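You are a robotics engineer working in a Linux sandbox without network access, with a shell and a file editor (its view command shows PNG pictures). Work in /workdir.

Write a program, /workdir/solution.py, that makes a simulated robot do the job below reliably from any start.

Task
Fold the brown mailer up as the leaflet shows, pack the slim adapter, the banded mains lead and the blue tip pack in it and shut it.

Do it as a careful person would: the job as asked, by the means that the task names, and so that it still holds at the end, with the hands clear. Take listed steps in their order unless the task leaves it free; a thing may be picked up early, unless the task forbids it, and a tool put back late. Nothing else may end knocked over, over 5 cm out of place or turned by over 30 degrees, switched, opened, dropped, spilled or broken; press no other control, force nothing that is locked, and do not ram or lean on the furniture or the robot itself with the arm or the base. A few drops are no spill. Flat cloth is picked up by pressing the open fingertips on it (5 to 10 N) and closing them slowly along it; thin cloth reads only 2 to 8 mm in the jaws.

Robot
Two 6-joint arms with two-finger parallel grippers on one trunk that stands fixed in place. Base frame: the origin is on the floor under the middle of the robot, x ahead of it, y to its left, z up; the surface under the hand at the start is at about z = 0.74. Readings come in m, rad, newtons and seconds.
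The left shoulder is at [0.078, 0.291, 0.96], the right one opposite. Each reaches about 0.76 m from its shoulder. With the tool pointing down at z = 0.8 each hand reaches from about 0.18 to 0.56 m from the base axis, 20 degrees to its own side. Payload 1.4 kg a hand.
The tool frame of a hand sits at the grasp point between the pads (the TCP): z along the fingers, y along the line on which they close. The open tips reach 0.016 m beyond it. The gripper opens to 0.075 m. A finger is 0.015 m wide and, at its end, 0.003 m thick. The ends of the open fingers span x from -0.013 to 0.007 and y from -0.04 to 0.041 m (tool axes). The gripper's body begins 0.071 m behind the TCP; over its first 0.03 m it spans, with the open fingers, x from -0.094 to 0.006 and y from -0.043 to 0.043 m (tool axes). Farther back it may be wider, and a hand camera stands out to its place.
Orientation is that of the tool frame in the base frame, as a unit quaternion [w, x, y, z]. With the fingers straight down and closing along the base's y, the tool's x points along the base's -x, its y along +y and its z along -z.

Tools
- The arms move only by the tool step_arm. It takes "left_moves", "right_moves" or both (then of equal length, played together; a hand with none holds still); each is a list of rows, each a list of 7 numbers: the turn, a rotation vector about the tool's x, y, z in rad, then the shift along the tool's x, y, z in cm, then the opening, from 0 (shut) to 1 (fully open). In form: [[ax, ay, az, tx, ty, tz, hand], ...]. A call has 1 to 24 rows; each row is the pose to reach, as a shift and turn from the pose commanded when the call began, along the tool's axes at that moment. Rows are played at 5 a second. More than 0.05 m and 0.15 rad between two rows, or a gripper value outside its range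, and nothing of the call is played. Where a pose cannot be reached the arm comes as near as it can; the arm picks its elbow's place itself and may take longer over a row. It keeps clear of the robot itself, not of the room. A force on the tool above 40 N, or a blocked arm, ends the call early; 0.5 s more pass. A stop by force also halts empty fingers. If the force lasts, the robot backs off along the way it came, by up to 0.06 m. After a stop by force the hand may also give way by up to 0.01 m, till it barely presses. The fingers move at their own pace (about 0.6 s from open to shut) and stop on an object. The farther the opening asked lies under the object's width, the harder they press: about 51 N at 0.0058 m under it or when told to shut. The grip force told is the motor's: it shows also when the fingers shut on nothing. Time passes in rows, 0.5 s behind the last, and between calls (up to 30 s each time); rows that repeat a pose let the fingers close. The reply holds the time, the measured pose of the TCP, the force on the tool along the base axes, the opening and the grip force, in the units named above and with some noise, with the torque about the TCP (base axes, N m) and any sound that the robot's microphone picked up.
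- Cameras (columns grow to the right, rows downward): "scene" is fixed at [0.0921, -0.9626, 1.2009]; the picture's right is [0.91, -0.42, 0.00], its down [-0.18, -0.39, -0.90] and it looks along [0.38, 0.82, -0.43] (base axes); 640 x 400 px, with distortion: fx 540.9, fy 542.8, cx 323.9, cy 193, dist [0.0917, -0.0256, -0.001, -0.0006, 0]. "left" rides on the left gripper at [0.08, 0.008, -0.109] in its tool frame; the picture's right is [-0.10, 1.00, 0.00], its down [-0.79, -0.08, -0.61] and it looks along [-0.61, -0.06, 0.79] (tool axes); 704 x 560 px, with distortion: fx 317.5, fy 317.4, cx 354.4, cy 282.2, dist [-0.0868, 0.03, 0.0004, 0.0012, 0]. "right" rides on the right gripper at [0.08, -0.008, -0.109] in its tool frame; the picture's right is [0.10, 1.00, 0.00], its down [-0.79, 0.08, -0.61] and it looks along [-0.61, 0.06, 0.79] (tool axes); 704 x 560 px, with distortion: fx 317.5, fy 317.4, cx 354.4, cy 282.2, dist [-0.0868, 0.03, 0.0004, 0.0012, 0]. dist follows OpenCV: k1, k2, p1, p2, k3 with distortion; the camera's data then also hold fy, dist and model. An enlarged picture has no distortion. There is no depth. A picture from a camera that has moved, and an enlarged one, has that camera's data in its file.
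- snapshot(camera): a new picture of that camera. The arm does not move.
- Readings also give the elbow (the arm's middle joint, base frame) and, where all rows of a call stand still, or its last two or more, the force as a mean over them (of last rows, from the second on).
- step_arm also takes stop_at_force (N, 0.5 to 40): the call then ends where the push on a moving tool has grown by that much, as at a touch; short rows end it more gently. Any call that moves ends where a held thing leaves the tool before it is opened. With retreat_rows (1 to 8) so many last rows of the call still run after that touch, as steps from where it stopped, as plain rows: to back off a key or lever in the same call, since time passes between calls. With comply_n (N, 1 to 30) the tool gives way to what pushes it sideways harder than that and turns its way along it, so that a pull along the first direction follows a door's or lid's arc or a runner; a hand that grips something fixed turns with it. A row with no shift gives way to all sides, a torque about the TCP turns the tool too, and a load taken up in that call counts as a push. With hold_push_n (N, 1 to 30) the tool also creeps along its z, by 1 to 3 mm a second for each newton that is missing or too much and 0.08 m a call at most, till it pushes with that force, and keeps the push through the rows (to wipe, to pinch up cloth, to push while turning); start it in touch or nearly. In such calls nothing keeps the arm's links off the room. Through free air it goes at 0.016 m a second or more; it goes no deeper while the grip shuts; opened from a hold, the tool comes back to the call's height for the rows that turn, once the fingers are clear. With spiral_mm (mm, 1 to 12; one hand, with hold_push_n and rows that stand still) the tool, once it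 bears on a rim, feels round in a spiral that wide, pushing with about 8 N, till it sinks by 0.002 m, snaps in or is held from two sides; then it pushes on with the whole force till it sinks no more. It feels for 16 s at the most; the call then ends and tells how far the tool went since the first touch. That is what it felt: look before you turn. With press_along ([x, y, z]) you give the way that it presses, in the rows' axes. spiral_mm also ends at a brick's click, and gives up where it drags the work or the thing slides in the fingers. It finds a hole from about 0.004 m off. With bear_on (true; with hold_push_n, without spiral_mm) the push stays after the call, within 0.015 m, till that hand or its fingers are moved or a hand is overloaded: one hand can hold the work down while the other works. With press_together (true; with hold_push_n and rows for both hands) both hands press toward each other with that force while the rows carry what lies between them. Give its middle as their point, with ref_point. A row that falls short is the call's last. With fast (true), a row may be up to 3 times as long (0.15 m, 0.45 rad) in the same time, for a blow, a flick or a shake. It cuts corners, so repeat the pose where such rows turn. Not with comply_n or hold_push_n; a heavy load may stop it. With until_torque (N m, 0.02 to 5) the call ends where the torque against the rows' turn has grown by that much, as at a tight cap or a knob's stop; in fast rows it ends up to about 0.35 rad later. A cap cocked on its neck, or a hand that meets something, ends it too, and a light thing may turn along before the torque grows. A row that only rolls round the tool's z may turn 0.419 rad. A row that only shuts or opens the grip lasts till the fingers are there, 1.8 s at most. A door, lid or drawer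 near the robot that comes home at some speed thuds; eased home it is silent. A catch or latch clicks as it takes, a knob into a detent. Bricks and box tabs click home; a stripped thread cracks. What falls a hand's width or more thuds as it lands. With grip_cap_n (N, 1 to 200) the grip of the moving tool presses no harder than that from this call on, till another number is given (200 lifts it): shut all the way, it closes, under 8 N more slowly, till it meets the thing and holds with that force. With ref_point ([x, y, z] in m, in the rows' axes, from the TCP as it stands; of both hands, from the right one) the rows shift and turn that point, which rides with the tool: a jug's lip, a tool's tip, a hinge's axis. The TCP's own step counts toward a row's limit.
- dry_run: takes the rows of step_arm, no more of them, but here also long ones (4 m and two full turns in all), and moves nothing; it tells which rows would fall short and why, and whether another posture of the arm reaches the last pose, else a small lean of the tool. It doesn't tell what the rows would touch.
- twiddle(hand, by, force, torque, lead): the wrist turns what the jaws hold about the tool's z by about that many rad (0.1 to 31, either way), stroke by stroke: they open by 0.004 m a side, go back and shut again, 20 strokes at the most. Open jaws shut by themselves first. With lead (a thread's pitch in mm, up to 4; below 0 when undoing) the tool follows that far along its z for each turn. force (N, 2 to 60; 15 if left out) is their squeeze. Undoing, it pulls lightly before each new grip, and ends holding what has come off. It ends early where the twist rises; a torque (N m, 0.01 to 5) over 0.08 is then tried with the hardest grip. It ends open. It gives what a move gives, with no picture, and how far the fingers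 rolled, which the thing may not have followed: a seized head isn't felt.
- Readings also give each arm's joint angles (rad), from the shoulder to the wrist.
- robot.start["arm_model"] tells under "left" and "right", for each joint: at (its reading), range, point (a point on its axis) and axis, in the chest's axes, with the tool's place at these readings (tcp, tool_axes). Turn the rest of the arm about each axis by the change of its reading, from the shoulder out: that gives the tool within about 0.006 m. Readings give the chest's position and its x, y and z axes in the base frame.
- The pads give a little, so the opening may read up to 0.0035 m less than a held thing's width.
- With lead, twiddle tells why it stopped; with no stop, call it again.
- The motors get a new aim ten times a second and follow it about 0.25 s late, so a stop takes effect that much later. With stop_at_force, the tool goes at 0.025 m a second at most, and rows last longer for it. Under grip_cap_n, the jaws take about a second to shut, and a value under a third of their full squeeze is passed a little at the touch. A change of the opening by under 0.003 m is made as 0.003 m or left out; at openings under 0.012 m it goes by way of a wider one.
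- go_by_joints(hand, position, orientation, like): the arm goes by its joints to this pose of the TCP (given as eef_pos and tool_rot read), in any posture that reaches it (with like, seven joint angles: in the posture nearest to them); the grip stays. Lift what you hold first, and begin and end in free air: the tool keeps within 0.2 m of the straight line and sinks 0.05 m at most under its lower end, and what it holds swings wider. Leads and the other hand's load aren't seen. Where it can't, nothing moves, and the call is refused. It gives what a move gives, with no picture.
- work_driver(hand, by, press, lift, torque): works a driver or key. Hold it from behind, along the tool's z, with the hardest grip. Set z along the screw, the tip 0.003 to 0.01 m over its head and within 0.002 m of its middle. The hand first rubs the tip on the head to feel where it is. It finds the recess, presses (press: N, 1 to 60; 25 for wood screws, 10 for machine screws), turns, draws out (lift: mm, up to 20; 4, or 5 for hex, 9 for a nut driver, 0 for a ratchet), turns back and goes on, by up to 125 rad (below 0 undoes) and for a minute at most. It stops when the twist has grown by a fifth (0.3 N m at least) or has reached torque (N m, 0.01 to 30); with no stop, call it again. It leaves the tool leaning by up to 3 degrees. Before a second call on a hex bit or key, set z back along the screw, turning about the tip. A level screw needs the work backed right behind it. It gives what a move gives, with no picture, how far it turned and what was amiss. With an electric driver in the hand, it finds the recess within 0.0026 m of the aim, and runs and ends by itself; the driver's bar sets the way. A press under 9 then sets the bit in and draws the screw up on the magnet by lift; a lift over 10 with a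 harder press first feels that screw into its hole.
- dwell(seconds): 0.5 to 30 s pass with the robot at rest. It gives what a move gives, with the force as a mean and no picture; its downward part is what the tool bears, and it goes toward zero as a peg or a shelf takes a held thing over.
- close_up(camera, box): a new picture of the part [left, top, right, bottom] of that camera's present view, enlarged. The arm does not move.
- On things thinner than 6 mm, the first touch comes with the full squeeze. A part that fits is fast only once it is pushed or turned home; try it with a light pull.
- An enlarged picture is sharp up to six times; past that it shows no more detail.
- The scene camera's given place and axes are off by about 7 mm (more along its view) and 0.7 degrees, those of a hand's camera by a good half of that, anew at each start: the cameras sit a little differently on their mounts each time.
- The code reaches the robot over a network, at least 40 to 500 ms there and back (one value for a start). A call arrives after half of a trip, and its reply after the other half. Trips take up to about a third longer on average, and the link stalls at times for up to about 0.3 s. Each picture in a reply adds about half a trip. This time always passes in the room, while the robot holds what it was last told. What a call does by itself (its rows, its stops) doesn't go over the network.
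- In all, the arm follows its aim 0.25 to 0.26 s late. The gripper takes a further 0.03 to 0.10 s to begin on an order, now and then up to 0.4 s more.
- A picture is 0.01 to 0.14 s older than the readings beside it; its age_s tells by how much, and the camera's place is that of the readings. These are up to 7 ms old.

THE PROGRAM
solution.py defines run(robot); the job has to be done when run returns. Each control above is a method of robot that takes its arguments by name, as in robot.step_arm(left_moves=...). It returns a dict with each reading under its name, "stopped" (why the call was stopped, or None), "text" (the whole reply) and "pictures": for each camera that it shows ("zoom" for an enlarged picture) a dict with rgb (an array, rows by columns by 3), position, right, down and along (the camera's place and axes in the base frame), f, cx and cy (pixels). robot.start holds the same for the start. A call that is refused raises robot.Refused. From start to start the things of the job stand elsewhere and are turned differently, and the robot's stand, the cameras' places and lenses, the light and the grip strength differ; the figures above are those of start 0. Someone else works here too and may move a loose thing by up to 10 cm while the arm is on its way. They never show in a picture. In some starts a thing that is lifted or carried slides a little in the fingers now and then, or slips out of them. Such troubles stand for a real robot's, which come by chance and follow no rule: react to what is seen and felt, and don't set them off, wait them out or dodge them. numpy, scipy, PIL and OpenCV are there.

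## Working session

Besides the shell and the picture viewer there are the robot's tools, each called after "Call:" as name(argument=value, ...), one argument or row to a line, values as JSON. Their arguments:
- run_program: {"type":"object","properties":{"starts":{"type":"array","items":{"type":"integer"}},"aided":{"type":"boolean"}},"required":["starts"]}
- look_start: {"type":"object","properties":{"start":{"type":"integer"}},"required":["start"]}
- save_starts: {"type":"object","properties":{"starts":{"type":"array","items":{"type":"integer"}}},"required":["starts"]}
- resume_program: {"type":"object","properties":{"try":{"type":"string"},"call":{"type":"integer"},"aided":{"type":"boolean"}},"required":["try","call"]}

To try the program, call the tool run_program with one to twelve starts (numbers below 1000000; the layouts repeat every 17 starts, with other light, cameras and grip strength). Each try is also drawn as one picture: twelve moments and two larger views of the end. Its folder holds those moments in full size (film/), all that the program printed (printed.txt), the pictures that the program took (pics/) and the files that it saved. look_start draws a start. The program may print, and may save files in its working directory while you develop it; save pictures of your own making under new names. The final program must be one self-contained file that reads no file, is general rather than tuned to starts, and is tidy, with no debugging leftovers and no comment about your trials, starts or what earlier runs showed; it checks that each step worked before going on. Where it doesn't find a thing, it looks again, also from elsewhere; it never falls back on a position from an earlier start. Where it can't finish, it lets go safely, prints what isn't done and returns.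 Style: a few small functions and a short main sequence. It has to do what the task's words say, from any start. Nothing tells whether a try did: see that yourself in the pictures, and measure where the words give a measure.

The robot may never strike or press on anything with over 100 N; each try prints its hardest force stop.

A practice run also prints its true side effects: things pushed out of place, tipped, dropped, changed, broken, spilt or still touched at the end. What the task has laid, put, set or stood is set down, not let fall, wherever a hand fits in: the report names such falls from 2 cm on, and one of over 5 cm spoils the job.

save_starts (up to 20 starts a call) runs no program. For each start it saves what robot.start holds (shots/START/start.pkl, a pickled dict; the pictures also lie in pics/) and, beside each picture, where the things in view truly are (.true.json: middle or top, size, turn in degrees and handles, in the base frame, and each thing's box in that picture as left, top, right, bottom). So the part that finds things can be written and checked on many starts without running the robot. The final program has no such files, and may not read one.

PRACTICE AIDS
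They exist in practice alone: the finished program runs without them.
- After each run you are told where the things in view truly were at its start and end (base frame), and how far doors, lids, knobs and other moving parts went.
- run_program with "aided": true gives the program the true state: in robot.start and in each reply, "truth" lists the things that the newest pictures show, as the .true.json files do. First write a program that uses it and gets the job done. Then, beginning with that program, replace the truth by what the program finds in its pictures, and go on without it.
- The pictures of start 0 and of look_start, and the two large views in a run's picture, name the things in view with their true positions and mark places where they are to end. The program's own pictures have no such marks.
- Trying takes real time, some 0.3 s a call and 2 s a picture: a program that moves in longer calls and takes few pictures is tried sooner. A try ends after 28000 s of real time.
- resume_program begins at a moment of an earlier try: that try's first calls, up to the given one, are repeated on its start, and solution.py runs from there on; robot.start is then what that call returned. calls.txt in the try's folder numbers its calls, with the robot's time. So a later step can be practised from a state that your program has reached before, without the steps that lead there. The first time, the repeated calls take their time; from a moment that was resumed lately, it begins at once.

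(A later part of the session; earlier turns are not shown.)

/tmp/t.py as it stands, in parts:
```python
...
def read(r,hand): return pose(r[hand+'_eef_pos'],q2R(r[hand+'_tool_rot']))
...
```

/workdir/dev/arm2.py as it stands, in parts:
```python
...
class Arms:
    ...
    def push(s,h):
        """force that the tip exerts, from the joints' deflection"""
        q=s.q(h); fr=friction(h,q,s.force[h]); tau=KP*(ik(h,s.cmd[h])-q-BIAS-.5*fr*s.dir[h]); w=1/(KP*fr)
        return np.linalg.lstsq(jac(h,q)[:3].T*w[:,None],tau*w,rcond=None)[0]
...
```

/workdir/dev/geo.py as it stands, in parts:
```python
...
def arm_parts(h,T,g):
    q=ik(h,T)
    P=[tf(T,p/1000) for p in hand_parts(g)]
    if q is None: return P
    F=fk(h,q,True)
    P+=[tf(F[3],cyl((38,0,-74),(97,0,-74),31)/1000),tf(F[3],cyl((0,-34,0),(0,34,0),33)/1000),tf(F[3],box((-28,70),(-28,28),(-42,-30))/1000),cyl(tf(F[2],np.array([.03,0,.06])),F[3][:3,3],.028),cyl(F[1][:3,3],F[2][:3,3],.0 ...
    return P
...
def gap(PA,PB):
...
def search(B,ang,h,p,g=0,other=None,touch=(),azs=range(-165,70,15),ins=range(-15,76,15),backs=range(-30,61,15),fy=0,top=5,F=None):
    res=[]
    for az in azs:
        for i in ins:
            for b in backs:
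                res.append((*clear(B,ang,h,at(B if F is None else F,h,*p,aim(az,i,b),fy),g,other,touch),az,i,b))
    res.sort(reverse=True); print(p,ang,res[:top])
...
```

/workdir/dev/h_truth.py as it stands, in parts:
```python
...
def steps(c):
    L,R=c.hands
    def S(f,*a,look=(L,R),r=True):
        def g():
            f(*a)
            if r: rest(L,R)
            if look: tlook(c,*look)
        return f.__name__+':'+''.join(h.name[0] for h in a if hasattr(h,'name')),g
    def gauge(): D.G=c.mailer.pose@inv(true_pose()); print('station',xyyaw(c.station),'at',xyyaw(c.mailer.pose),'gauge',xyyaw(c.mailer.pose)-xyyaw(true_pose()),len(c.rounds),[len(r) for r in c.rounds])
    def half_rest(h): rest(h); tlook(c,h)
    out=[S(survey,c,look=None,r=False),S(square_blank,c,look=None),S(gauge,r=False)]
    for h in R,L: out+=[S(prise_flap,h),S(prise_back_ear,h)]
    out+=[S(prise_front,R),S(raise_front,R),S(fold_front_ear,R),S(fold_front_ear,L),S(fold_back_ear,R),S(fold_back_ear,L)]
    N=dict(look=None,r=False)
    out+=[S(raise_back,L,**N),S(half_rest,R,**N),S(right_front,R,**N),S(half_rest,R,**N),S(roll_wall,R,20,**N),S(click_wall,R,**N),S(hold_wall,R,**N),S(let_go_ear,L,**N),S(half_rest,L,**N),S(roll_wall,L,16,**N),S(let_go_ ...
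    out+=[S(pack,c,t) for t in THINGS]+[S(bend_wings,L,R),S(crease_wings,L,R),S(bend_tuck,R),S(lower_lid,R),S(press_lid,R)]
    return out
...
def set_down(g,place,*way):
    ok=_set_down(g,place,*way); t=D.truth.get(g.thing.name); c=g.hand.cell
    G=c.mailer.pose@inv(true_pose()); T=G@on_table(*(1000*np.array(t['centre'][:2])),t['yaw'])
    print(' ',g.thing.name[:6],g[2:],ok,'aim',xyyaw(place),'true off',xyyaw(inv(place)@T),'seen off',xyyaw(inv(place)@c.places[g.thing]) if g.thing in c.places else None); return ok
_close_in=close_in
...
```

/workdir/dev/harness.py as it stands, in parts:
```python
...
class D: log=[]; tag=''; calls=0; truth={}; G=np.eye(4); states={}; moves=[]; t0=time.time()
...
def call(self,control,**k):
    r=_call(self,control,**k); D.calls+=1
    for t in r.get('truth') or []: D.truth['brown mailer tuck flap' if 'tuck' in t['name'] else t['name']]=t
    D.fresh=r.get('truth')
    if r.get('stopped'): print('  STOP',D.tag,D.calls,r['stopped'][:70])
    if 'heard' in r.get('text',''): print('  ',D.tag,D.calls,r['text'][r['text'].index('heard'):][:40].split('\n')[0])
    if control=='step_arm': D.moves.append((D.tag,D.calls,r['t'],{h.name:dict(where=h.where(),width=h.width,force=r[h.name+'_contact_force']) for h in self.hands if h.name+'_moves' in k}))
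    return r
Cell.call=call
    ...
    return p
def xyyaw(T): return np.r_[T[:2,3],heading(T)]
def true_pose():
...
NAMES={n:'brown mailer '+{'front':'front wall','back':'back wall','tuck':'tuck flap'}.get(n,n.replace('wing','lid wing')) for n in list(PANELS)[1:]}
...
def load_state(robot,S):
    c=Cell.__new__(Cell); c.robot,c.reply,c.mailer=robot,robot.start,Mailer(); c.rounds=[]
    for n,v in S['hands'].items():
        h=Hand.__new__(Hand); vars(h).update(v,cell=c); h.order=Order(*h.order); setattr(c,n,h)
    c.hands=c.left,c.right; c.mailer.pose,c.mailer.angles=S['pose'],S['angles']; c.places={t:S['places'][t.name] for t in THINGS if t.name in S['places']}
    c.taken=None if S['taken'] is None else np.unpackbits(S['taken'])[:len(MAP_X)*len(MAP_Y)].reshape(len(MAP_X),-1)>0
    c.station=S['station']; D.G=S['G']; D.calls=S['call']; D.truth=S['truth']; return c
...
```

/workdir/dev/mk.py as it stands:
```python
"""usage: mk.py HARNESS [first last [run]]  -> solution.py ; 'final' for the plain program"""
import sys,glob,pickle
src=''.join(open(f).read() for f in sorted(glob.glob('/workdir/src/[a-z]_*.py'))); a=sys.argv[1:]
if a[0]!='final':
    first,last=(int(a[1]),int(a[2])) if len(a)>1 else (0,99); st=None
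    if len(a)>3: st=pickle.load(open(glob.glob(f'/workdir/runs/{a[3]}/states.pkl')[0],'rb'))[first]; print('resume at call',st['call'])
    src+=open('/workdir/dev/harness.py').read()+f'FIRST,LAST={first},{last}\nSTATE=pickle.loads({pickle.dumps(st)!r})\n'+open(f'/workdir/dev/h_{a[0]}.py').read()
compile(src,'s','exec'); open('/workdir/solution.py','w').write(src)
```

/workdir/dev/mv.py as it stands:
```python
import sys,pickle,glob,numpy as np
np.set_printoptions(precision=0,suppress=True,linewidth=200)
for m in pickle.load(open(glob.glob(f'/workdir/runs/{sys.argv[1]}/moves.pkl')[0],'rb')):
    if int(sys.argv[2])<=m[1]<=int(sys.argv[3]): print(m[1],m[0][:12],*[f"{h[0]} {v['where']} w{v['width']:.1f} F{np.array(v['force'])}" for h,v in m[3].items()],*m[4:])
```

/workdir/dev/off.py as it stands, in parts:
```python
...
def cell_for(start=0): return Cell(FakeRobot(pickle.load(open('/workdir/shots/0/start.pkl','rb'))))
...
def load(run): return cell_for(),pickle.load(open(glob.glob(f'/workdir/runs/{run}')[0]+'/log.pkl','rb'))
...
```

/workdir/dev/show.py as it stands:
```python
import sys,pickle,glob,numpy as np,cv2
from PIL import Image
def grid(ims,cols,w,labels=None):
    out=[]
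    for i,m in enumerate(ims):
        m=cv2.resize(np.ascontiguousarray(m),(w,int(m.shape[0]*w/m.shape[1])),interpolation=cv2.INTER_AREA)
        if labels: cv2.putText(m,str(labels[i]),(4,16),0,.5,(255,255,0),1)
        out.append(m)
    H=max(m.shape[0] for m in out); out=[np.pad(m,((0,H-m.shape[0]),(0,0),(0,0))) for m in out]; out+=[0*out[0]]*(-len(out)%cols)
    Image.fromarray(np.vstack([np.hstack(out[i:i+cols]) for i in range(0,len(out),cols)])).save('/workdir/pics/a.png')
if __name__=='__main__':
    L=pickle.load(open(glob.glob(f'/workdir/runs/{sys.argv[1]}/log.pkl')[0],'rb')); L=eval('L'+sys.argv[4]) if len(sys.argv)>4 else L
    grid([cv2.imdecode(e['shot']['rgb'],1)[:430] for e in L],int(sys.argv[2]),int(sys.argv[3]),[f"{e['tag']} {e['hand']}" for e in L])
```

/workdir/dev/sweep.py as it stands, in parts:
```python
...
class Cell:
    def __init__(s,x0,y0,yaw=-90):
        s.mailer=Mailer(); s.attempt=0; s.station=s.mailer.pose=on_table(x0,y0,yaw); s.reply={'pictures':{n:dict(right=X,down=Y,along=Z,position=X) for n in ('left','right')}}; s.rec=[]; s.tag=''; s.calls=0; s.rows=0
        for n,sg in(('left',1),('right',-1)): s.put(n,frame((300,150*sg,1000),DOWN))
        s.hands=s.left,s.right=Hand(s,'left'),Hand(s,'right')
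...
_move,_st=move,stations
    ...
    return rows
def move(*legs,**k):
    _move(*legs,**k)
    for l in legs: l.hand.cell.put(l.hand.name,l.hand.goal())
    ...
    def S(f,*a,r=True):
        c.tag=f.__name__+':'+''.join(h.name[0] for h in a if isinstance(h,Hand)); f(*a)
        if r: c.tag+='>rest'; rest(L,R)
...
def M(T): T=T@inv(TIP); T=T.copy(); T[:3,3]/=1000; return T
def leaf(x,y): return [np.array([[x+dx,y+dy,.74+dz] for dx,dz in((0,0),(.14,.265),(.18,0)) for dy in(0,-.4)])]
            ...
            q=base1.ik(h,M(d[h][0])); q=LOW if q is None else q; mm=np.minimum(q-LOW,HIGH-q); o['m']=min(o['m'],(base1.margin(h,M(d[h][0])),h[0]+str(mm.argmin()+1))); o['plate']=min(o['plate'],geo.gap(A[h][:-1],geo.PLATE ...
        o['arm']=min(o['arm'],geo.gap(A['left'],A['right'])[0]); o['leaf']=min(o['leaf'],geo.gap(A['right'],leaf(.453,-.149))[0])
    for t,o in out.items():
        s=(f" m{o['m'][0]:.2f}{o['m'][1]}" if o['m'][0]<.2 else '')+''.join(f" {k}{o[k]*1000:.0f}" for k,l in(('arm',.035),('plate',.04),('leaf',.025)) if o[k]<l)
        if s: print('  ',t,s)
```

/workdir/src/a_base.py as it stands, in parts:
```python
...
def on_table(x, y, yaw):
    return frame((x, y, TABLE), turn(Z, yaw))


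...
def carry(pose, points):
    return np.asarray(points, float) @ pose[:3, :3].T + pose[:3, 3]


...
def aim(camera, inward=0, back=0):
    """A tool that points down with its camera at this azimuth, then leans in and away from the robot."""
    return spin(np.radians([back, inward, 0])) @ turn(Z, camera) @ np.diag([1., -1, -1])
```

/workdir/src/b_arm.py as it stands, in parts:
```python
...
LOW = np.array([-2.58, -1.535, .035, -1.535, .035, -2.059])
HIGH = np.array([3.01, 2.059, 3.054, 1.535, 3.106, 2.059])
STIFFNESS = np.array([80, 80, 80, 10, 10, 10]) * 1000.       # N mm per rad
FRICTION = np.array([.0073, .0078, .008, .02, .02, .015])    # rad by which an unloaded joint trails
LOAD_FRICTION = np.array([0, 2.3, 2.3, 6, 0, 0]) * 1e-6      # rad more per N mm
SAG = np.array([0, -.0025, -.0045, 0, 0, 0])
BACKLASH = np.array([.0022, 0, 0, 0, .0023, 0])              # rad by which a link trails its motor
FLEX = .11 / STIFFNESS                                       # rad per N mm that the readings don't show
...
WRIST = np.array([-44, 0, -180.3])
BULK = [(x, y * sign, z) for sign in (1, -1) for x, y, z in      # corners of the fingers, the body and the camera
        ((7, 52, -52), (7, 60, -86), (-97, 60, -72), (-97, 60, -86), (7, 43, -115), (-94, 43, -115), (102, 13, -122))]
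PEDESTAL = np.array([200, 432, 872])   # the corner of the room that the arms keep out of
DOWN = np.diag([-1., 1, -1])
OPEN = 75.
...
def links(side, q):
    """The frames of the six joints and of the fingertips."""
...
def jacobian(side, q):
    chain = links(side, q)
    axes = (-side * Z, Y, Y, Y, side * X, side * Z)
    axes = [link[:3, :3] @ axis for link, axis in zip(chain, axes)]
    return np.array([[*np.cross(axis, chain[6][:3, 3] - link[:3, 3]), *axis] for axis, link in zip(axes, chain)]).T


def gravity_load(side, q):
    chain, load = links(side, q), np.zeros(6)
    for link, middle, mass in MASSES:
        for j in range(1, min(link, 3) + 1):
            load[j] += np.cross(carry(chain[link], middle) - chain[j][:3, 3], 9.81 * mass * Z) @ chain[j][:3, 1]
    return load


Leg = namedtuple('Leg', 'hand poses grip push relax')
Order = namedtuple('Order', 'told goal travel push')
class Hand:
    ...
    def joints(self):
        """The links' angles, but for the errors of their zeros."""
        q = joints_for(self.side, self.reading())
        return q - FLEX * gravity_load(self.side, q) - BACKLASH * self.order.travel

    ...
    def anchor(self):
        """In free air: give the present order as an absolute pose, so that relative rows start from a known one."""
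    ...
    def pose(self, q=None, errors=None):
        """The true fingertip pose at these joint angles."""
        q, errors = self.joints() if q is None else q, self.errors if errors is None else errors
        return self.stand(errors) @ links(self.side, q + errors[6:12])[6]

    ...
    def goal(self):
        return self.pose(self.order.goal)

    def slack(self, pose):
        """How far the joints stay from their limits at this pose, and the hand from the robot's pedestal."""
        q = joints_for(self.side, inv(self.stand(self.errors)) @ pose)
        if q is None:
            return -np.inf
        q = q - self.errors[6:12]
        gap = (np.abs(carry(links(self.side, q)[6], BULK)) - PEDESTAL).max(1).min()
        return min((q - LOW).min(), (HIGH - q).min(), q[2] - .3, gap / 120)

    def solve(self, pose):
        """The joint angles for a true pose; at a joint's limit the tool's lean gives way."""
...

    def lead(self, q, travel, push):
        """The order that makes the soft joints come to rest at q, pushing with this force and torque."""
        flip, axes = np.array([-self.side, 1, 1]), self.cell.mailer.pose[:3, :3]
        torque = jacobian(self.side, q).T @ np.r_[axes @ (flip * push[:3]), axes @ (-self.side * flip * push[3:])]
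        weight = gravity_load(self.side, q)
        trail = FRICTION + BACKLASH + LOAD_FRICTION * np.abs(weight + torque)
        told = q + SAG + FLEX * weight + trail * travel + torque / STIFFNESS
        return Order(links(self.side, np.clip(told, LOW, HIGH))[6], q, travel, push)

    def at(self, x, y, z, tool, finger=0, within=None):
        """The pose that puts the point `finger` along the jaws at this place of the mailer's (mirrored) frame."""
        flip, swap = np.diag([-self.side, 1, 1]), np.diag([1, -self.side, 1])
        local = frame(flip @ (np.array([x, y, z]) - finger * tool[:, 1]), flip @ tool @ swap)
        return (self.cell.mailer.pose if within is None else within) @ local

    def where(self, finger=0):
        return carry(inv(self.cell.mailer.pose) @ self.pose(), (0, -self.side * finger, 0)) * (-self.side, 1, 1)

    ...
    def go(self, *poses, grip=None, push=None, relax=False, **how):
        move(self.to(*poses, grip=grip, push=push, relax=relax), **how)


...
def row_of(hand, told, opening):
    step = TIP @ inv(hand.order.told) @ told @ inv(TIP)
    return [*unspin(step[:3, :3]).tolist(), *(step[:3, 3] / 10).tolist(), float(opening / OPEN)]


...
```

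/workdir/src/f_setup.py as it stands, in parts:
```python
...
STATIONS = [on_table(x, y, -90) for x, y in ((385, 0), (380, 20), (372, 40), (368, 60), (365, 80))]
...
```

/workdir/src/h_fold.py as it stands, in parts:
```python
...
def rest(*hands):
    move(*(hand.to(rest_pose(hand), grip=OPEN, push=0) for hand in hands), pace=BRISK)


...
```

View /workdir/pics/a.png

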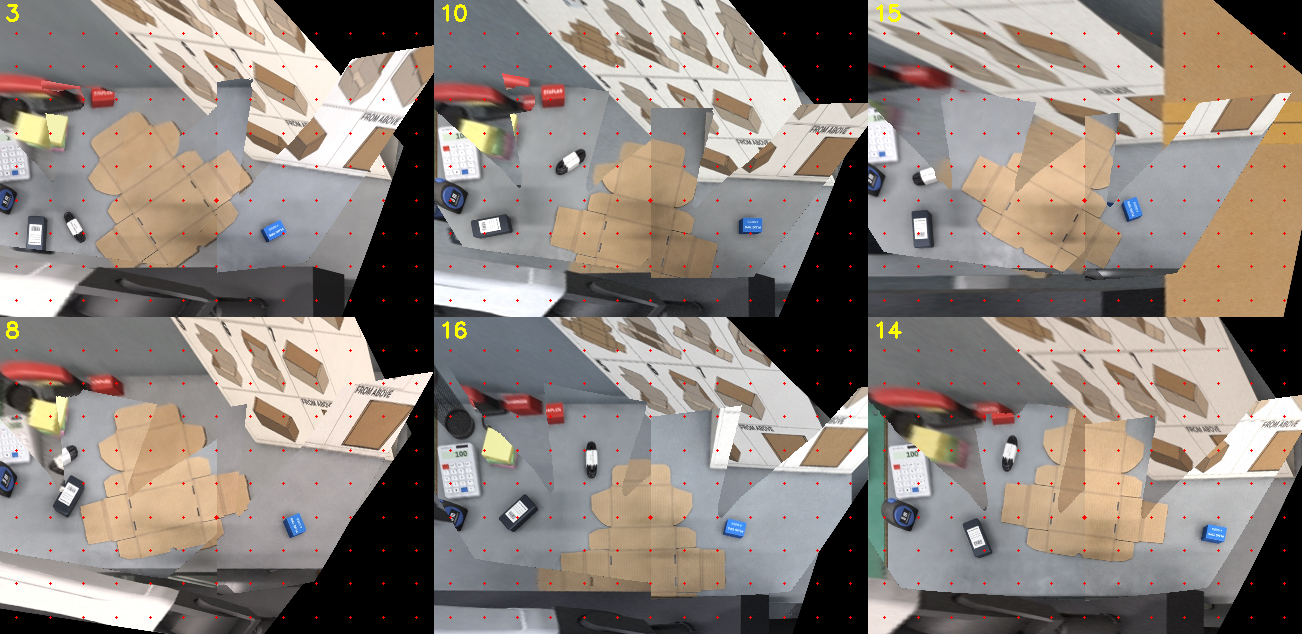

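```bash
cd /workdir/dev; python3 - <<'E'
s=open('sweep.py').read()
s=s.replace("def move(*legs,**k):","""_or=orders
def orders(legs,rows):
    t=_or(legs,rows); c=legs[0].hand.cell
    c.told+=[(c.tag,l.hand.name,o.told,l.grip,l.hand.order.push) for r in t for l,o in zip(legs,r)]
    return t
def move(*legs,**k):""").replace("s.rec=[];","s.rec=[]; s.told=[];")
s=s.replace("    for t,o in out.items():","""    for tag,h,T,g,_ in c.told:
        d=geo.gap(geo.arm_parts(h,M(T),g/75)[:-1],geo.PLATE); o=out[tag]; o['told']=min(o.get('told',(1,)),(d[0],h[0],geo.NAMES[d[1]]))
    for t,o in out.items():""").replace("        if s: print('  ',t,s)","        if o['told'][0]<.035: s+=f\" told{o['told'][0]*1000:.0f}{o['told'][1:]}\"\n        if o['leaf']<.025: s+=o['lp']\n        if s: print('  ',t,s)")
s=s.replace("o['leaf']=min(o['leaf'],geo.gap(A['right'],leaf(.453,-.149))[0])","lf=geo.gap(A['right'],leaf(.453,-.149))\n        if lf[0]<o['leaf']: o['leaf'],o['lp']=lf[0],' '+geo.NAMES[lf[1]]+str((1000*M(d['right'][0])[:3,3]).round())")
open('sweep.py','w').write(s)
E
python3 sweep.py "[(365,80),(385,0)]"
```

```text
== 365 80 calls 286 rows 1506
   rest:lr  m0.16r4
   prise_front:r  plate35 told24('r', 'f+')
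   raise_front:r  arm28 plate29 told25('r', 'f+')
   fold_front_ear:r  arm34 plate29 told21('l', 'cam')
   fold_front_ear:l  m0.20l3 arm33 plate20 told20('l', 'body')
   fold_back_ear:r  leaf8 body[446. -80. 746.]
   raise_back:l  told7('l', 'cam')
   right_front:r  plate35 told32('r', 'body')
   roll_wall:r  plate31 told0('l', 'cam')
   click_wall:r  arm35 plate35 told26('r', 'cam')
   hold_wall:r  told29('r', 'cam')
   let_go_ear:l  plate33 told4('l', 'cam')
   roll_wall:l  plate21 told16('l', 'cam')
   let_go_wall:r  plate30 told32('r', 'cam')
   click_wall:l  plate30 told20('l', 'cam')
   let_go_wall:l  plate30 told32('l', 'cam')
   bend_wings:lr  m0.06l6 plate34 told28('l', 'cam')
   crease_wings:lr  m0.20l6
== 385 0 calls 286 rows 1505
   rest:lr  m0.20l4
   prise_back_ear:r  leaf0 f-[ 469. -129.  773.]
   raise_front:r  arm28
   fold_front_ear:r  arm34
   fold_front_ear:l  arm34
   fold_back_ear:r  leaf0 f+[ 466. -178.  779.]
   raise_back:l  leaf10 told24('l', 'cam') body[484. -99. 840.]
   roll_wall:r  leaf19 told10('l', 'cam') j5[ 371. -261.  755.]
   click_wall:r  arm33
   let_go_ear:l  told21('l', 'cam')
   roll_wall:l  told31('r', 'cam')
```

```bash
cd /workdir/dev; cat > h_stop.py <<'E'
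import re
def run(robot):
    c=Cell(robot); L,R=c.hands; c.station=STATIONS[0]
    rest(L,R); L.anchor(); R.anchor(); L.go(grip=0,hold=3); out=[]
    for az,inw,leans in (-90,0,(0,12,24,35,44)),(0,28,(10,)),(0,0,(20,)):
      for lean in leans:
        o=[]
        for z in -70,-40,-10,20,50:
            P=[L.at(100,y,z,aim(az,inw,lean)) for y in np.arange(60,-180,-10)]
            t=robot.dry_run(left_moves=[row_of(L,p,0) for p in P])['text']
            if not out and not o: print(t[:700])
            m=re.search(r"row (\d+): the arm would meet the robot's body; short by ([\d.]+)",t)
            o.append(None if not m else round(P[int(m[1])-1][0,3]+1000*float(m[2])))
        out.append((az,inw,lean,o)); print(out[-1])
E
python3 mk.py stop
```

```text
(no output)
```

Call:
run_program(
  starts=[0],
  aided=true,
)

```text
start 0: the program ran to its end; ended at 21 s after 39 calls; force stops 0; side effects: none; picture: runs/082_start0/film.png
truly, at the start (base frame, m): brown mailer middle [0.366, -0.027, 0.741], turned -78.0 degrees; slim adapter middle [0.411, 0.278, 0.753], turned -7.0 degrees; brown mailer inside top [0.37, -0.026, 0.743], turned -78.0 degrees; banded mains lead middle [0.544, 0.354, 0.749], turned -165.0 degrees; blue tip pack middle [0.369, -0.336, 0.749], turned -59.0 degrees; brown mailer right front ear middle [0.299, -0.173, 0.741], turned to -0.0 degrees (shut 90.0, open 0.0); brown mailer right outer wall middle [0.395, -0.161, 0.741], turned to 0.0 degrees (shut 90.0, open 0.0); brown mailer front wall middle [0.27, -0.047, 0.741], turned to 0.0 degrees (shut 90.0, open 0.0); brown mailer left inner wall middle [0.321, 0.18, 0.741], turned to 0.0 degrees (shut 90.0, open 0.0); brown mailer left wall top middle [0.328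, 0.144, 0.741], turned to 0.0 degrees (shut 90.0, open 0.0); brown mailer right wall top middle [0.403, -0.197, 0.741], turned to 0.0 degrees (shut 90.0, open 0.0); brown mailer left outer wall middle [0.336, 0.108, 0.741], turned to 0.0 degrees (shut 90.0, open 0.0); brown mailer left front ear middle [0.244, 0.079, 0.741], turned to -0.0 degrees (shut 90.0, open 0.0); brown mailer right inner wall middle [0.411, -0.233, 0.741], turned to 0.0 degrees (shut 90.0, open 0.0); brown mailer right back ear middle [0.488, -0.132, 0.741], turned to 0.0 degrees (shut 90.0, open 0.0); brown mailer left back ear middle [0.433, 0.12, 0.741], turned to 0.0 degrees (shut 90.0, open 0.0)
truly, at the end (base frame, m): brown mailer middle [0.366, -0.027, 0.741], turned -78.0 degrees; slim adapter middle [0.411, 0.278, 0.753], turned -7.0 degrees; brown mailer inside top [0.37, -0.026, 0.743], turned -78.0 degrees; banded mains lead middle [0.544, 0.354, 0.749], turned -165.0 degrees; blue tip pack middle [0.369, -0.336, 0.749], turned -59.0 degrees; brown mailer left inner wall middle [0.321, 0.18, 0.741], turned to 0.0 degrees (shut 90.0, open 0.0); brown mailer right front ear middle [0.299, -0.173, 0.741], turned to -0.0 degrees (shut 90.0, open 0.0); brown mailer left wall top middle [0.328, 0.144, 0.741], turned to 0.0 degrees (shut 90.0, open 0.0); brown mailer right outer wall middle [0.395, -0.161, 0.741], turned to 0.0 degrees (shut 90.0, open 0.0); brown mailer right wall top middle [0.403, -0.197, 0.741], turned to 0.0 degrees (shut 90.0, open 0.0); brown mailer left outer wall middle [0.336, 0.108, 0.741], turned to 0.0 degrees (shut 90.0, open 0.0); brown mailer right inner wall middle [0.411, -0.233, 0.741], turned to 0.0 degrees (shut 90.0, open 0.0); brown mailer left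 back ear middle [0.433, 0.12, 0.741], turned to 0.0 degrees (shut 90.0, open 0.0); brown mailer left front ear middle [0.244, 0.079, 0.741], turned to -0.0 degrees (shut 90.0, open 0.0); brown mailer front wall middle [0.27, -0.047, 0.741], turned to 0.0 degrees (shut 90.0, open 0.0); brown mailer right back ear middle [0.488, -0.132, 0.741], turned to 0.0 degrees (shut 90.0, open 0.0)
truly, parts that move: brown mailer right front ear turns from 90 (shut) to 0 (open) degrees: -0 at the start, -0 to -0 on the way, -0 at the end; brown mailer right outer wall turns from 90 (shut) to 0 (open) degrees: 0 at the start, 0 to 0 on the way, 0 at the end; brown mailer front wall turns from 90 (shut) to 0 (open) degrees: 0 at the start, 0 to 0 on the way, 0 at the end; brown mailer left inner wall turns from 90 (shut) to 0 (open) degrees: 0 at the start, 0 to 0 on the way, 0 at the end; brown mailer left wall top turns from 90 (shut) to 0 (open) degrees: 0 at the start, 0 to 0 on the way, 0 at the end; brown mailer right wall top turns from 90 (shut) to 0 (open) degrees: 0 at the start, 0 to 0 on the way, 0 at the end; brown mailer left outer wall turns from 90 (shut) to 0 (open) degrees: 0 at the start, 0 to 0 on the way, 0 at the end; brown mailer left front ear turns from 90 (shut) to 0 (open) degrees: -0 at the start, -0 to -0 on the way, -0 at the end
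left hand would fall short: row 20, 21, 22, 23, 24 (row 20: the arm would meet the robot's body; short by 0.012 m and 0.0 rad; no clear posture reaches the last pose from here; it does with the tool turned by [0.0, 0.524, 0.0] rad about the base axes)
(-90, 0, 0, [267, 267, 259, None, None])
(-90, 0, 12, [283, 294, 293, 275, None])
(-90, 0, 24, [238, 308, 312, 313, None])
(-90, 0, 35, [268, 278, 323, 327, 326])
(-90, 0, 44, [312, 294, 303, 331, 332])
(0, 28, 10, [227, 227, 227, 220, None])
(0, 0, 20, [260, 251, 240, 239, 234])
```

```bash
cd /workdir/dev; grep -n PLATE geo.py; cat > t24.py <<'E'
exec(open('off.py').read())
from scipy.optimize import least_squares
c=cell_for(0); L=c.left
data=[(-90, 0, 0, [267, 267, 259, None, None]),(-90, 0, 12, [283, 294, 293, 275, None]),(-90, 0, 24, [238, 308, 312, 313, None]),(-90, 0, 35, [268, 278, 323, 327, 326]),(-90, 0, 44, [312, 294, 303, 331, 332]),(0, 28, 10, [227, 227, 227, 220, None]),(0, 0, 20, [260, 251, 240, 239, 234])]
for az,i,l,xs in data:
    for z,x in zip((-70,-40,-10,20,50),xs):
        if x is None: x=210
        T=L.at(100,x-385,z,aim(az,i,l)); P=carry(T,[(90,0,-134),(-44,43,-115),(-44,-43,-115),(6,43,-115),(6,-43,-115),(6,43,-85),(6,-43,-85),(-44,0,-180)])
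        b=P[1:7][P[1:7,0].argmin()]
        print(az,l,z,x,'cam',P[0,[0,2]].round(),'body',b[[0,2]].round(),'wrist',P[7,[0,2]].round())
E
python3 t24.py
```

```text
52:PLATE=[box((-.2,.187),(-.42,.42),(.78,.86))]
97:        d=gap(A[h][:-1],PLATE); s+=f" plate {d[0]*1000:.0f}" if d[0]<.03 else ''
119:    out+=[(min(p[:,2].min() for i,p in enumerate(A) if i not in(0,5))-.74,'table'),(gap(A[:-1],PLATE)[0]-.005,'plate')]
-90 0 -70 267 cam [177. 804.] body [261. 785.] wrist [311. 850.]
-90 0 -40 267 cam [177. 834.] body [261. 815.] wrist [311. 880.]
-90 0 -10 259 cam [169. 864.] body [253. 845.] wrist [303. 910.]
-90 0 20 210 cam [120. 894.] body [204. 875.] wrist [254. 940.]
-90 0 50 210 cam [120. 924.] body [204. 905.] wrist [254. 970.]
-90 12 -70 283 cam [167. 782.] body [253. 781.] wrist [289. 855.]
-90 12 -40 294 cam [178. 812.] body [264. 811.] wrist [300. 885.]
-90 12 -10 293 cam [177. 842.] body [263. 841.] wrist [299. 915.]
-90 12 20 275 cam [159. 872.] body [245. 871.] wrist [281. 945.]
-90 12 50 210 cam [ 94. 902.] body [180. 901.] wrist [216. 975.]
-90 24 -70 238 cam [101. 756.] body [186. 773.] wrist [205. 852.]
-90 24 -40 308 cam [171. 786.] body [256. 803.] wrist [275. 882.]
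-90 24 -10 312 cam [175. 816.] body [260. 833.] wrist [279. 912.]
-90 24 20 313 cam [176. 846.] body [261. 863.] wrist [280. 942.]
-90 24 50 210 cam [ 73. 876.] body [158. 893.] wrist [177. 972.]
-90 35 -70 268 cam [117. 728.] body [197. 761.] wrist [201. 843.]
-90 35 -40 278 cam [127. 758.] body [207. 791.] wrist [211. 873.]
-90 35 -10 323 cam [172. 788.] body [252. 821.] wrist [256. 903.]
-90 35 20 327 cam [176. 818.] body [256. 851.] wrist [260. 933.]
-90 35 50 326 cam [175. 848.] body [255. 881.] wrist [259. 963.]
-90 44 -70 312 cam [154. 704.] body [228. 749.] wrist [219. 830.]
-90 44 -40 294 cam [136. 734.] body [210. 779.] wrist [201. 860.]
-90 44 -10 303 cam [145. 764.] body [219. 809.] wrist [210. 890.]
-90 44 20 331 cam [173. 794.] body [247. 839.] wrist [238. 920.]
-90 44 50 332 cam [174. 824.] body [248. 869.] wrist [239. 950.]
0 10 -70 227 cam [208. 744.] body [164. 783.] wrist [195. 847.]
0 10 -40 227 cam [208. 774.] body [164. 813.] wrist [195. 877.]
0 10 -10 227 cam [208. 804.] body [164. 843.] wrist [195. 907.]
0 10 20 220 cam [201. 834.] body [157. 873.] wrist [188. 937.]
0 10 50 210 cam [191. 864.] body [147. 903.] wrist [178. 967.]
0 20 -70 260 cam [214. 796.] body [180. 763.] wrist [198. 839.]
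0 20 -40 251 cam [205. 826.] body [171. 793.] wrist [189. 869.]
0 20 -10 240 cam [194. 856.] body [160. 823.] wrist [178. 899.]
0 20 20 239 cam [193. 886.] body [159. 853.] wrist [177. 929.]
0 20 50 234 cam [188. 916.] body [154. 883.] wrist [172. 959.]
```

```bash
cd /workdir/dev; sed -i 's/^PLATE=\[box((-.2,.187)/PLATE=[box((-.2,.166)/' geo.py; python3 - <<'E'
p='/workdir/src/b_arm.py'; s=open(p).read()
a=s.index("BULK ="); b=s.index("DOWN =")
s=s[:a]+'''BULK = [(x, y * sign, z) for sign in (1, -1) for x, y, z in      # corners of the fingers, the body and the camera
        ((7, 55, -80), (-97, 55, -80), (7, 45, -115), (-94, 45, -115), (104, 14, -120), (104, 14, -148))]
PEDESTAL = np.array([166, 425, 862])     # its upper front corner
'''+s[b:]
s=s.replace("gap / 120","gap / 150")
open(p,'w').write(s)
E
python3 sweep.py "[(365,80),(355,70)]"; python3 t17.py | cut -d'[' -f1 | head -17 | grep '(('
```

```text
== 365 80 calls 286 rows 1506
   rest:lr  m0.16r4
   raise_front:r  arm28
   fold_front_ear:r  arm34
   fold_front_ear:l  m0.20l3 arm33 plate36
   fold_back_ear:r  leaf8 body[446. -80. 746.]
   raise_back:l  told18('l', 'cam')
   roll_wall:r  told5('l', 'cam')
   click_wall:r  arm35
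   let_go_ear:l  told15('l', 'cam')
   roll_wall:l  plate39 told31('l', 'cam')
   bend_wings:lr  m0.06l6
   crease_wings:lr  m0.20l6
== 355 70 calls 286 rows 1508
   rest:lr  m0.16r4
   prise_front:r  told32('r', 'f+')
   raise_front:r  arm28 plate36 told33('r', 'f+')
   fold_front_ear:r  arm34 plate37 told30('l', 'cam')
   fold_front_ear:l  m0.16l3 arm31 plate29 told29('l', 'body')
   fold_back_ear:r  leaf15 body[ 436. -109.  743.]
   raise_back:l  told14('l', 'cam')
   roll_wall:r  plate39 told2('l', 'cam')
   click_wall:r  arm35 told33('r', 'cam')
   let_go_ear:l  plate40 told10('l', 'cam')
   roll_wall:l  plate31 told24('l', 'cam')
   let_go_wall:r  plate39
   click_wall:l  plate39 told29('l', 'cam')
   let_go_wall:l  plate39
   bend_wings:lr  m0.09l6 plate39 told33('l', 'cam')
1 ('.', 0.32) ((0, 25, 15, 0), 0.28) ('.', 0.21) 
2 ((0, 25, 5, 0), 0.16) ('.', 0.61) ('.', 0.54) 
3 ('.', 0.46) ((0, 0, 15, 0), 0.17) ('.', 0.42) 
5 ((0, 0, 15, 0), 0.27) ('.', 0.71) ('.', 0.57) 
6 ((180, 0, 15, 0), 0.15) ('.', 0.61) ('.', 0.31) 
8 ('.', 0.67) ((180, -25, 15, -8), 0.37) ('.', 0.47) 
9 ('.', 0.68) ((0, -25, 35, 0), 0.31) ('.', 0.81) 
11 ('.', 0.48) ((180, -25, 15, 8), 0.33) ('.', 0.76) 
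13 ('.', 0.18) ('.', 0.71) ((180, 0, -15, 0), 0.16) 
14 ((180, 0, 15, 0), 0.22) ('.', 0.51) ('.', 0.55) 
```

```bash
cd /workdir/dev; cat > t25.py <<'E'
exec(open('off.py').read())
c=cell_for(0); L=c.left
for x0,y0 in (365,80),(385,0):
  c.mailer.pose=on_table(x0,y0,-90)
  for lean,y in (44,26),(38,26):
    P=L.at(99,y,39.5,aim(-90,5,lean)); q=L.solve(P)
    print(x0,lean,*[(w,carry(L.lead(q,np.zeros(6),np.array([px,0,-w,t,0,0])).told,(90,0,-134))[[0,2]].round().astype(int)) for w,t,px in((0,0,0),(8,280,0),(14,100,0),(20,100,0),(20,100,-4),(20,100,4))])
E
python3 t25.py
```

```text
365 44 (0, array([240, 816])) (8, array([212, 809])) (14, array([184, 808])) (20, array([160, 811])) (20, array([165, 811])) (20, array([154, 811]))
365 38 (0, array([244, 832])) (8, array([220, 826])) (14, array([195, 826])) (20, array([173, 827])) (20, array([178, 828])) (20, array([168, 827]))
385 44 (0, array([259, 817])) (8, array([234, 807])) (14, array([208, 802])) (20, array([185, 801])) (20, array([191, 803])) (20, array([180, 802]))
385 38 (0, array([263, 834])) (8, array([241, 823])) (14, array([218, 819])) (20, array([198, 818])) (20, array([203, 819])) (20, array([192, 818]))
```

```bash
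cd /workdir; python3 - <<'E'
p='src/b_arm.py'; s=open(p).read()
s=s.replace('''Leg = namedtuple(''','''def pedestal_gap(pose):
    return (np.abs(carry(pose, BULK)) - PEDESTAL).max(1).min()


Leg = namedtuple(''')
s=s.replace('''        gap = (np.abs(carry(links(self.side, q)[6], BULK)) - PEDESTAL).max(1).min()
        return min((q - LOW).min(), (HIGH - q).min(), q[2] - .3, gap / 150)
''','''        return min((q - LOW).min(), (HIGH - q).min(), q[2] - .3, pedestal_gap(links(self.side, q)[6]) / 150)
''')
a=s.index("    def lead("); b=s.index("    def at(")
s=s[:a]+'''    def lead(self, q, travel, push):
        """The order that makes the soft joints come to rest at q, pushing with this force and torque.

        It pushes less where that order would lie in the pedestal.
        """
        flip, axes = np.array([-self.side, 1, 1]), self.cell.mailer.pose[:3, :3]
        full = jacobian(self.side, q).T @ np.r_[axes @ (flip * push[:3]), axes @ (-self.side * flip * push[3:])]
        weight = gravity_load(self.side, q)
        for torque in np.linspace(full, 0, 41):
            trail = FRICTION + BACKLASH + LOAD_FRICTION * np.abs(weight + torque)
            told = q + SAG + FLEX * weight + trail * travel + torque / STIFFNESS
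            told = links(self.side, np.clip(told, LOW, HIGH))[6]
            if pedestal_gap(told) > -2:
                break
        return Order(told, q, travel, push)

'''+s[b:]
open(p,'w').write(s)
p='dev/harness.py'; s=open(p).read()
s=s.replace("""    if control=='step_arm': D.moves.append((D.tag,D.calls,r['t'],{h.name:dict(where=h.where(),width=h.width,force=r[h.name+'_contact_force']) for h in self.hands if h.name+'_moves' in k}))
""","""    if 'out of reach' in r.get('text',''): print('  SHORT',D.tag,D.calls,r['text'][r['text'].index('out of reach')-11:][:170].split('\\n')[0])
    if control=='step_arm': D.moves.append((D.tag,D.calls,r['t'],{h.name:dict(where=h.where(),width=h.width,force=r[h.name+'_contact_force']) for h in self.hands if h.name+'_moves' in k}))
""")
s=s.replace("def xyyaw(T)","""_move=move
def move(*legs,**k):
    _move(*legs,**k); m=D.moves[-1][3]
    for l in legs:
        h=l.hand
        if h.name in m: m[h.name].update(miss=(inv(h.cell.mailer.pose)@h.pose()-inv(h.cell.mailer.pose)@h.goal())[:3,3]*(-h.side,1,1),dq=h.joints()-h.order.goal,travel=h.order.travel,push=h.order.push,how=k)
def xyyaw(T)""",1)
s=s.replace("c.rounds=[]\n","c.rounds=[]; c.attempt=0\n")
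open(p,'w').write(s)
p='dev/h_truth.py'; s=open(p).read()
s=s.replace("S(raise_front,R),","S(raise_front,R),S(raise_front,R),").replace("g[2:],ok","g[2:],ok")
open(p,'w').write(s)
open('dev/mv.py','w').write('''import sys,pickle,glob,numpy as np
np.set_printoptions(precision=0,suppress=True,linewidth=200)
I=lambda a:','.join(str(int(round(v))) for v in a)
for m in pickle.load(open(glob.glob(f'/workdir/runs/{sys.argv[1]}/moves.pkl')[0],'rb')):
    if (int(sys.argv[2])<=m[1]<=int(sys.argv[3]) if len(sys.argv)>3 else m[0].startswith(sys.argv[2])): print(m[1],*[f"{h[0]}({I(v['where'])}) e({I(v.get('miss',[]))}) w{v['width']:.1f} F({I(v['force'])})" for h,v in m[3].items()])
''')
E
cd dev; python3 sweep.py "[(365,80)]" | grep told; python3 mk.py truth
```

```text
   raise_back:l  told20('l', 'cam')
   roll_wall:r  told20('l', 'cam')
   let_go_ear:l  told29('l', 'cam')
   roll_wall:l  plate39 told31('l', 'cam')
```

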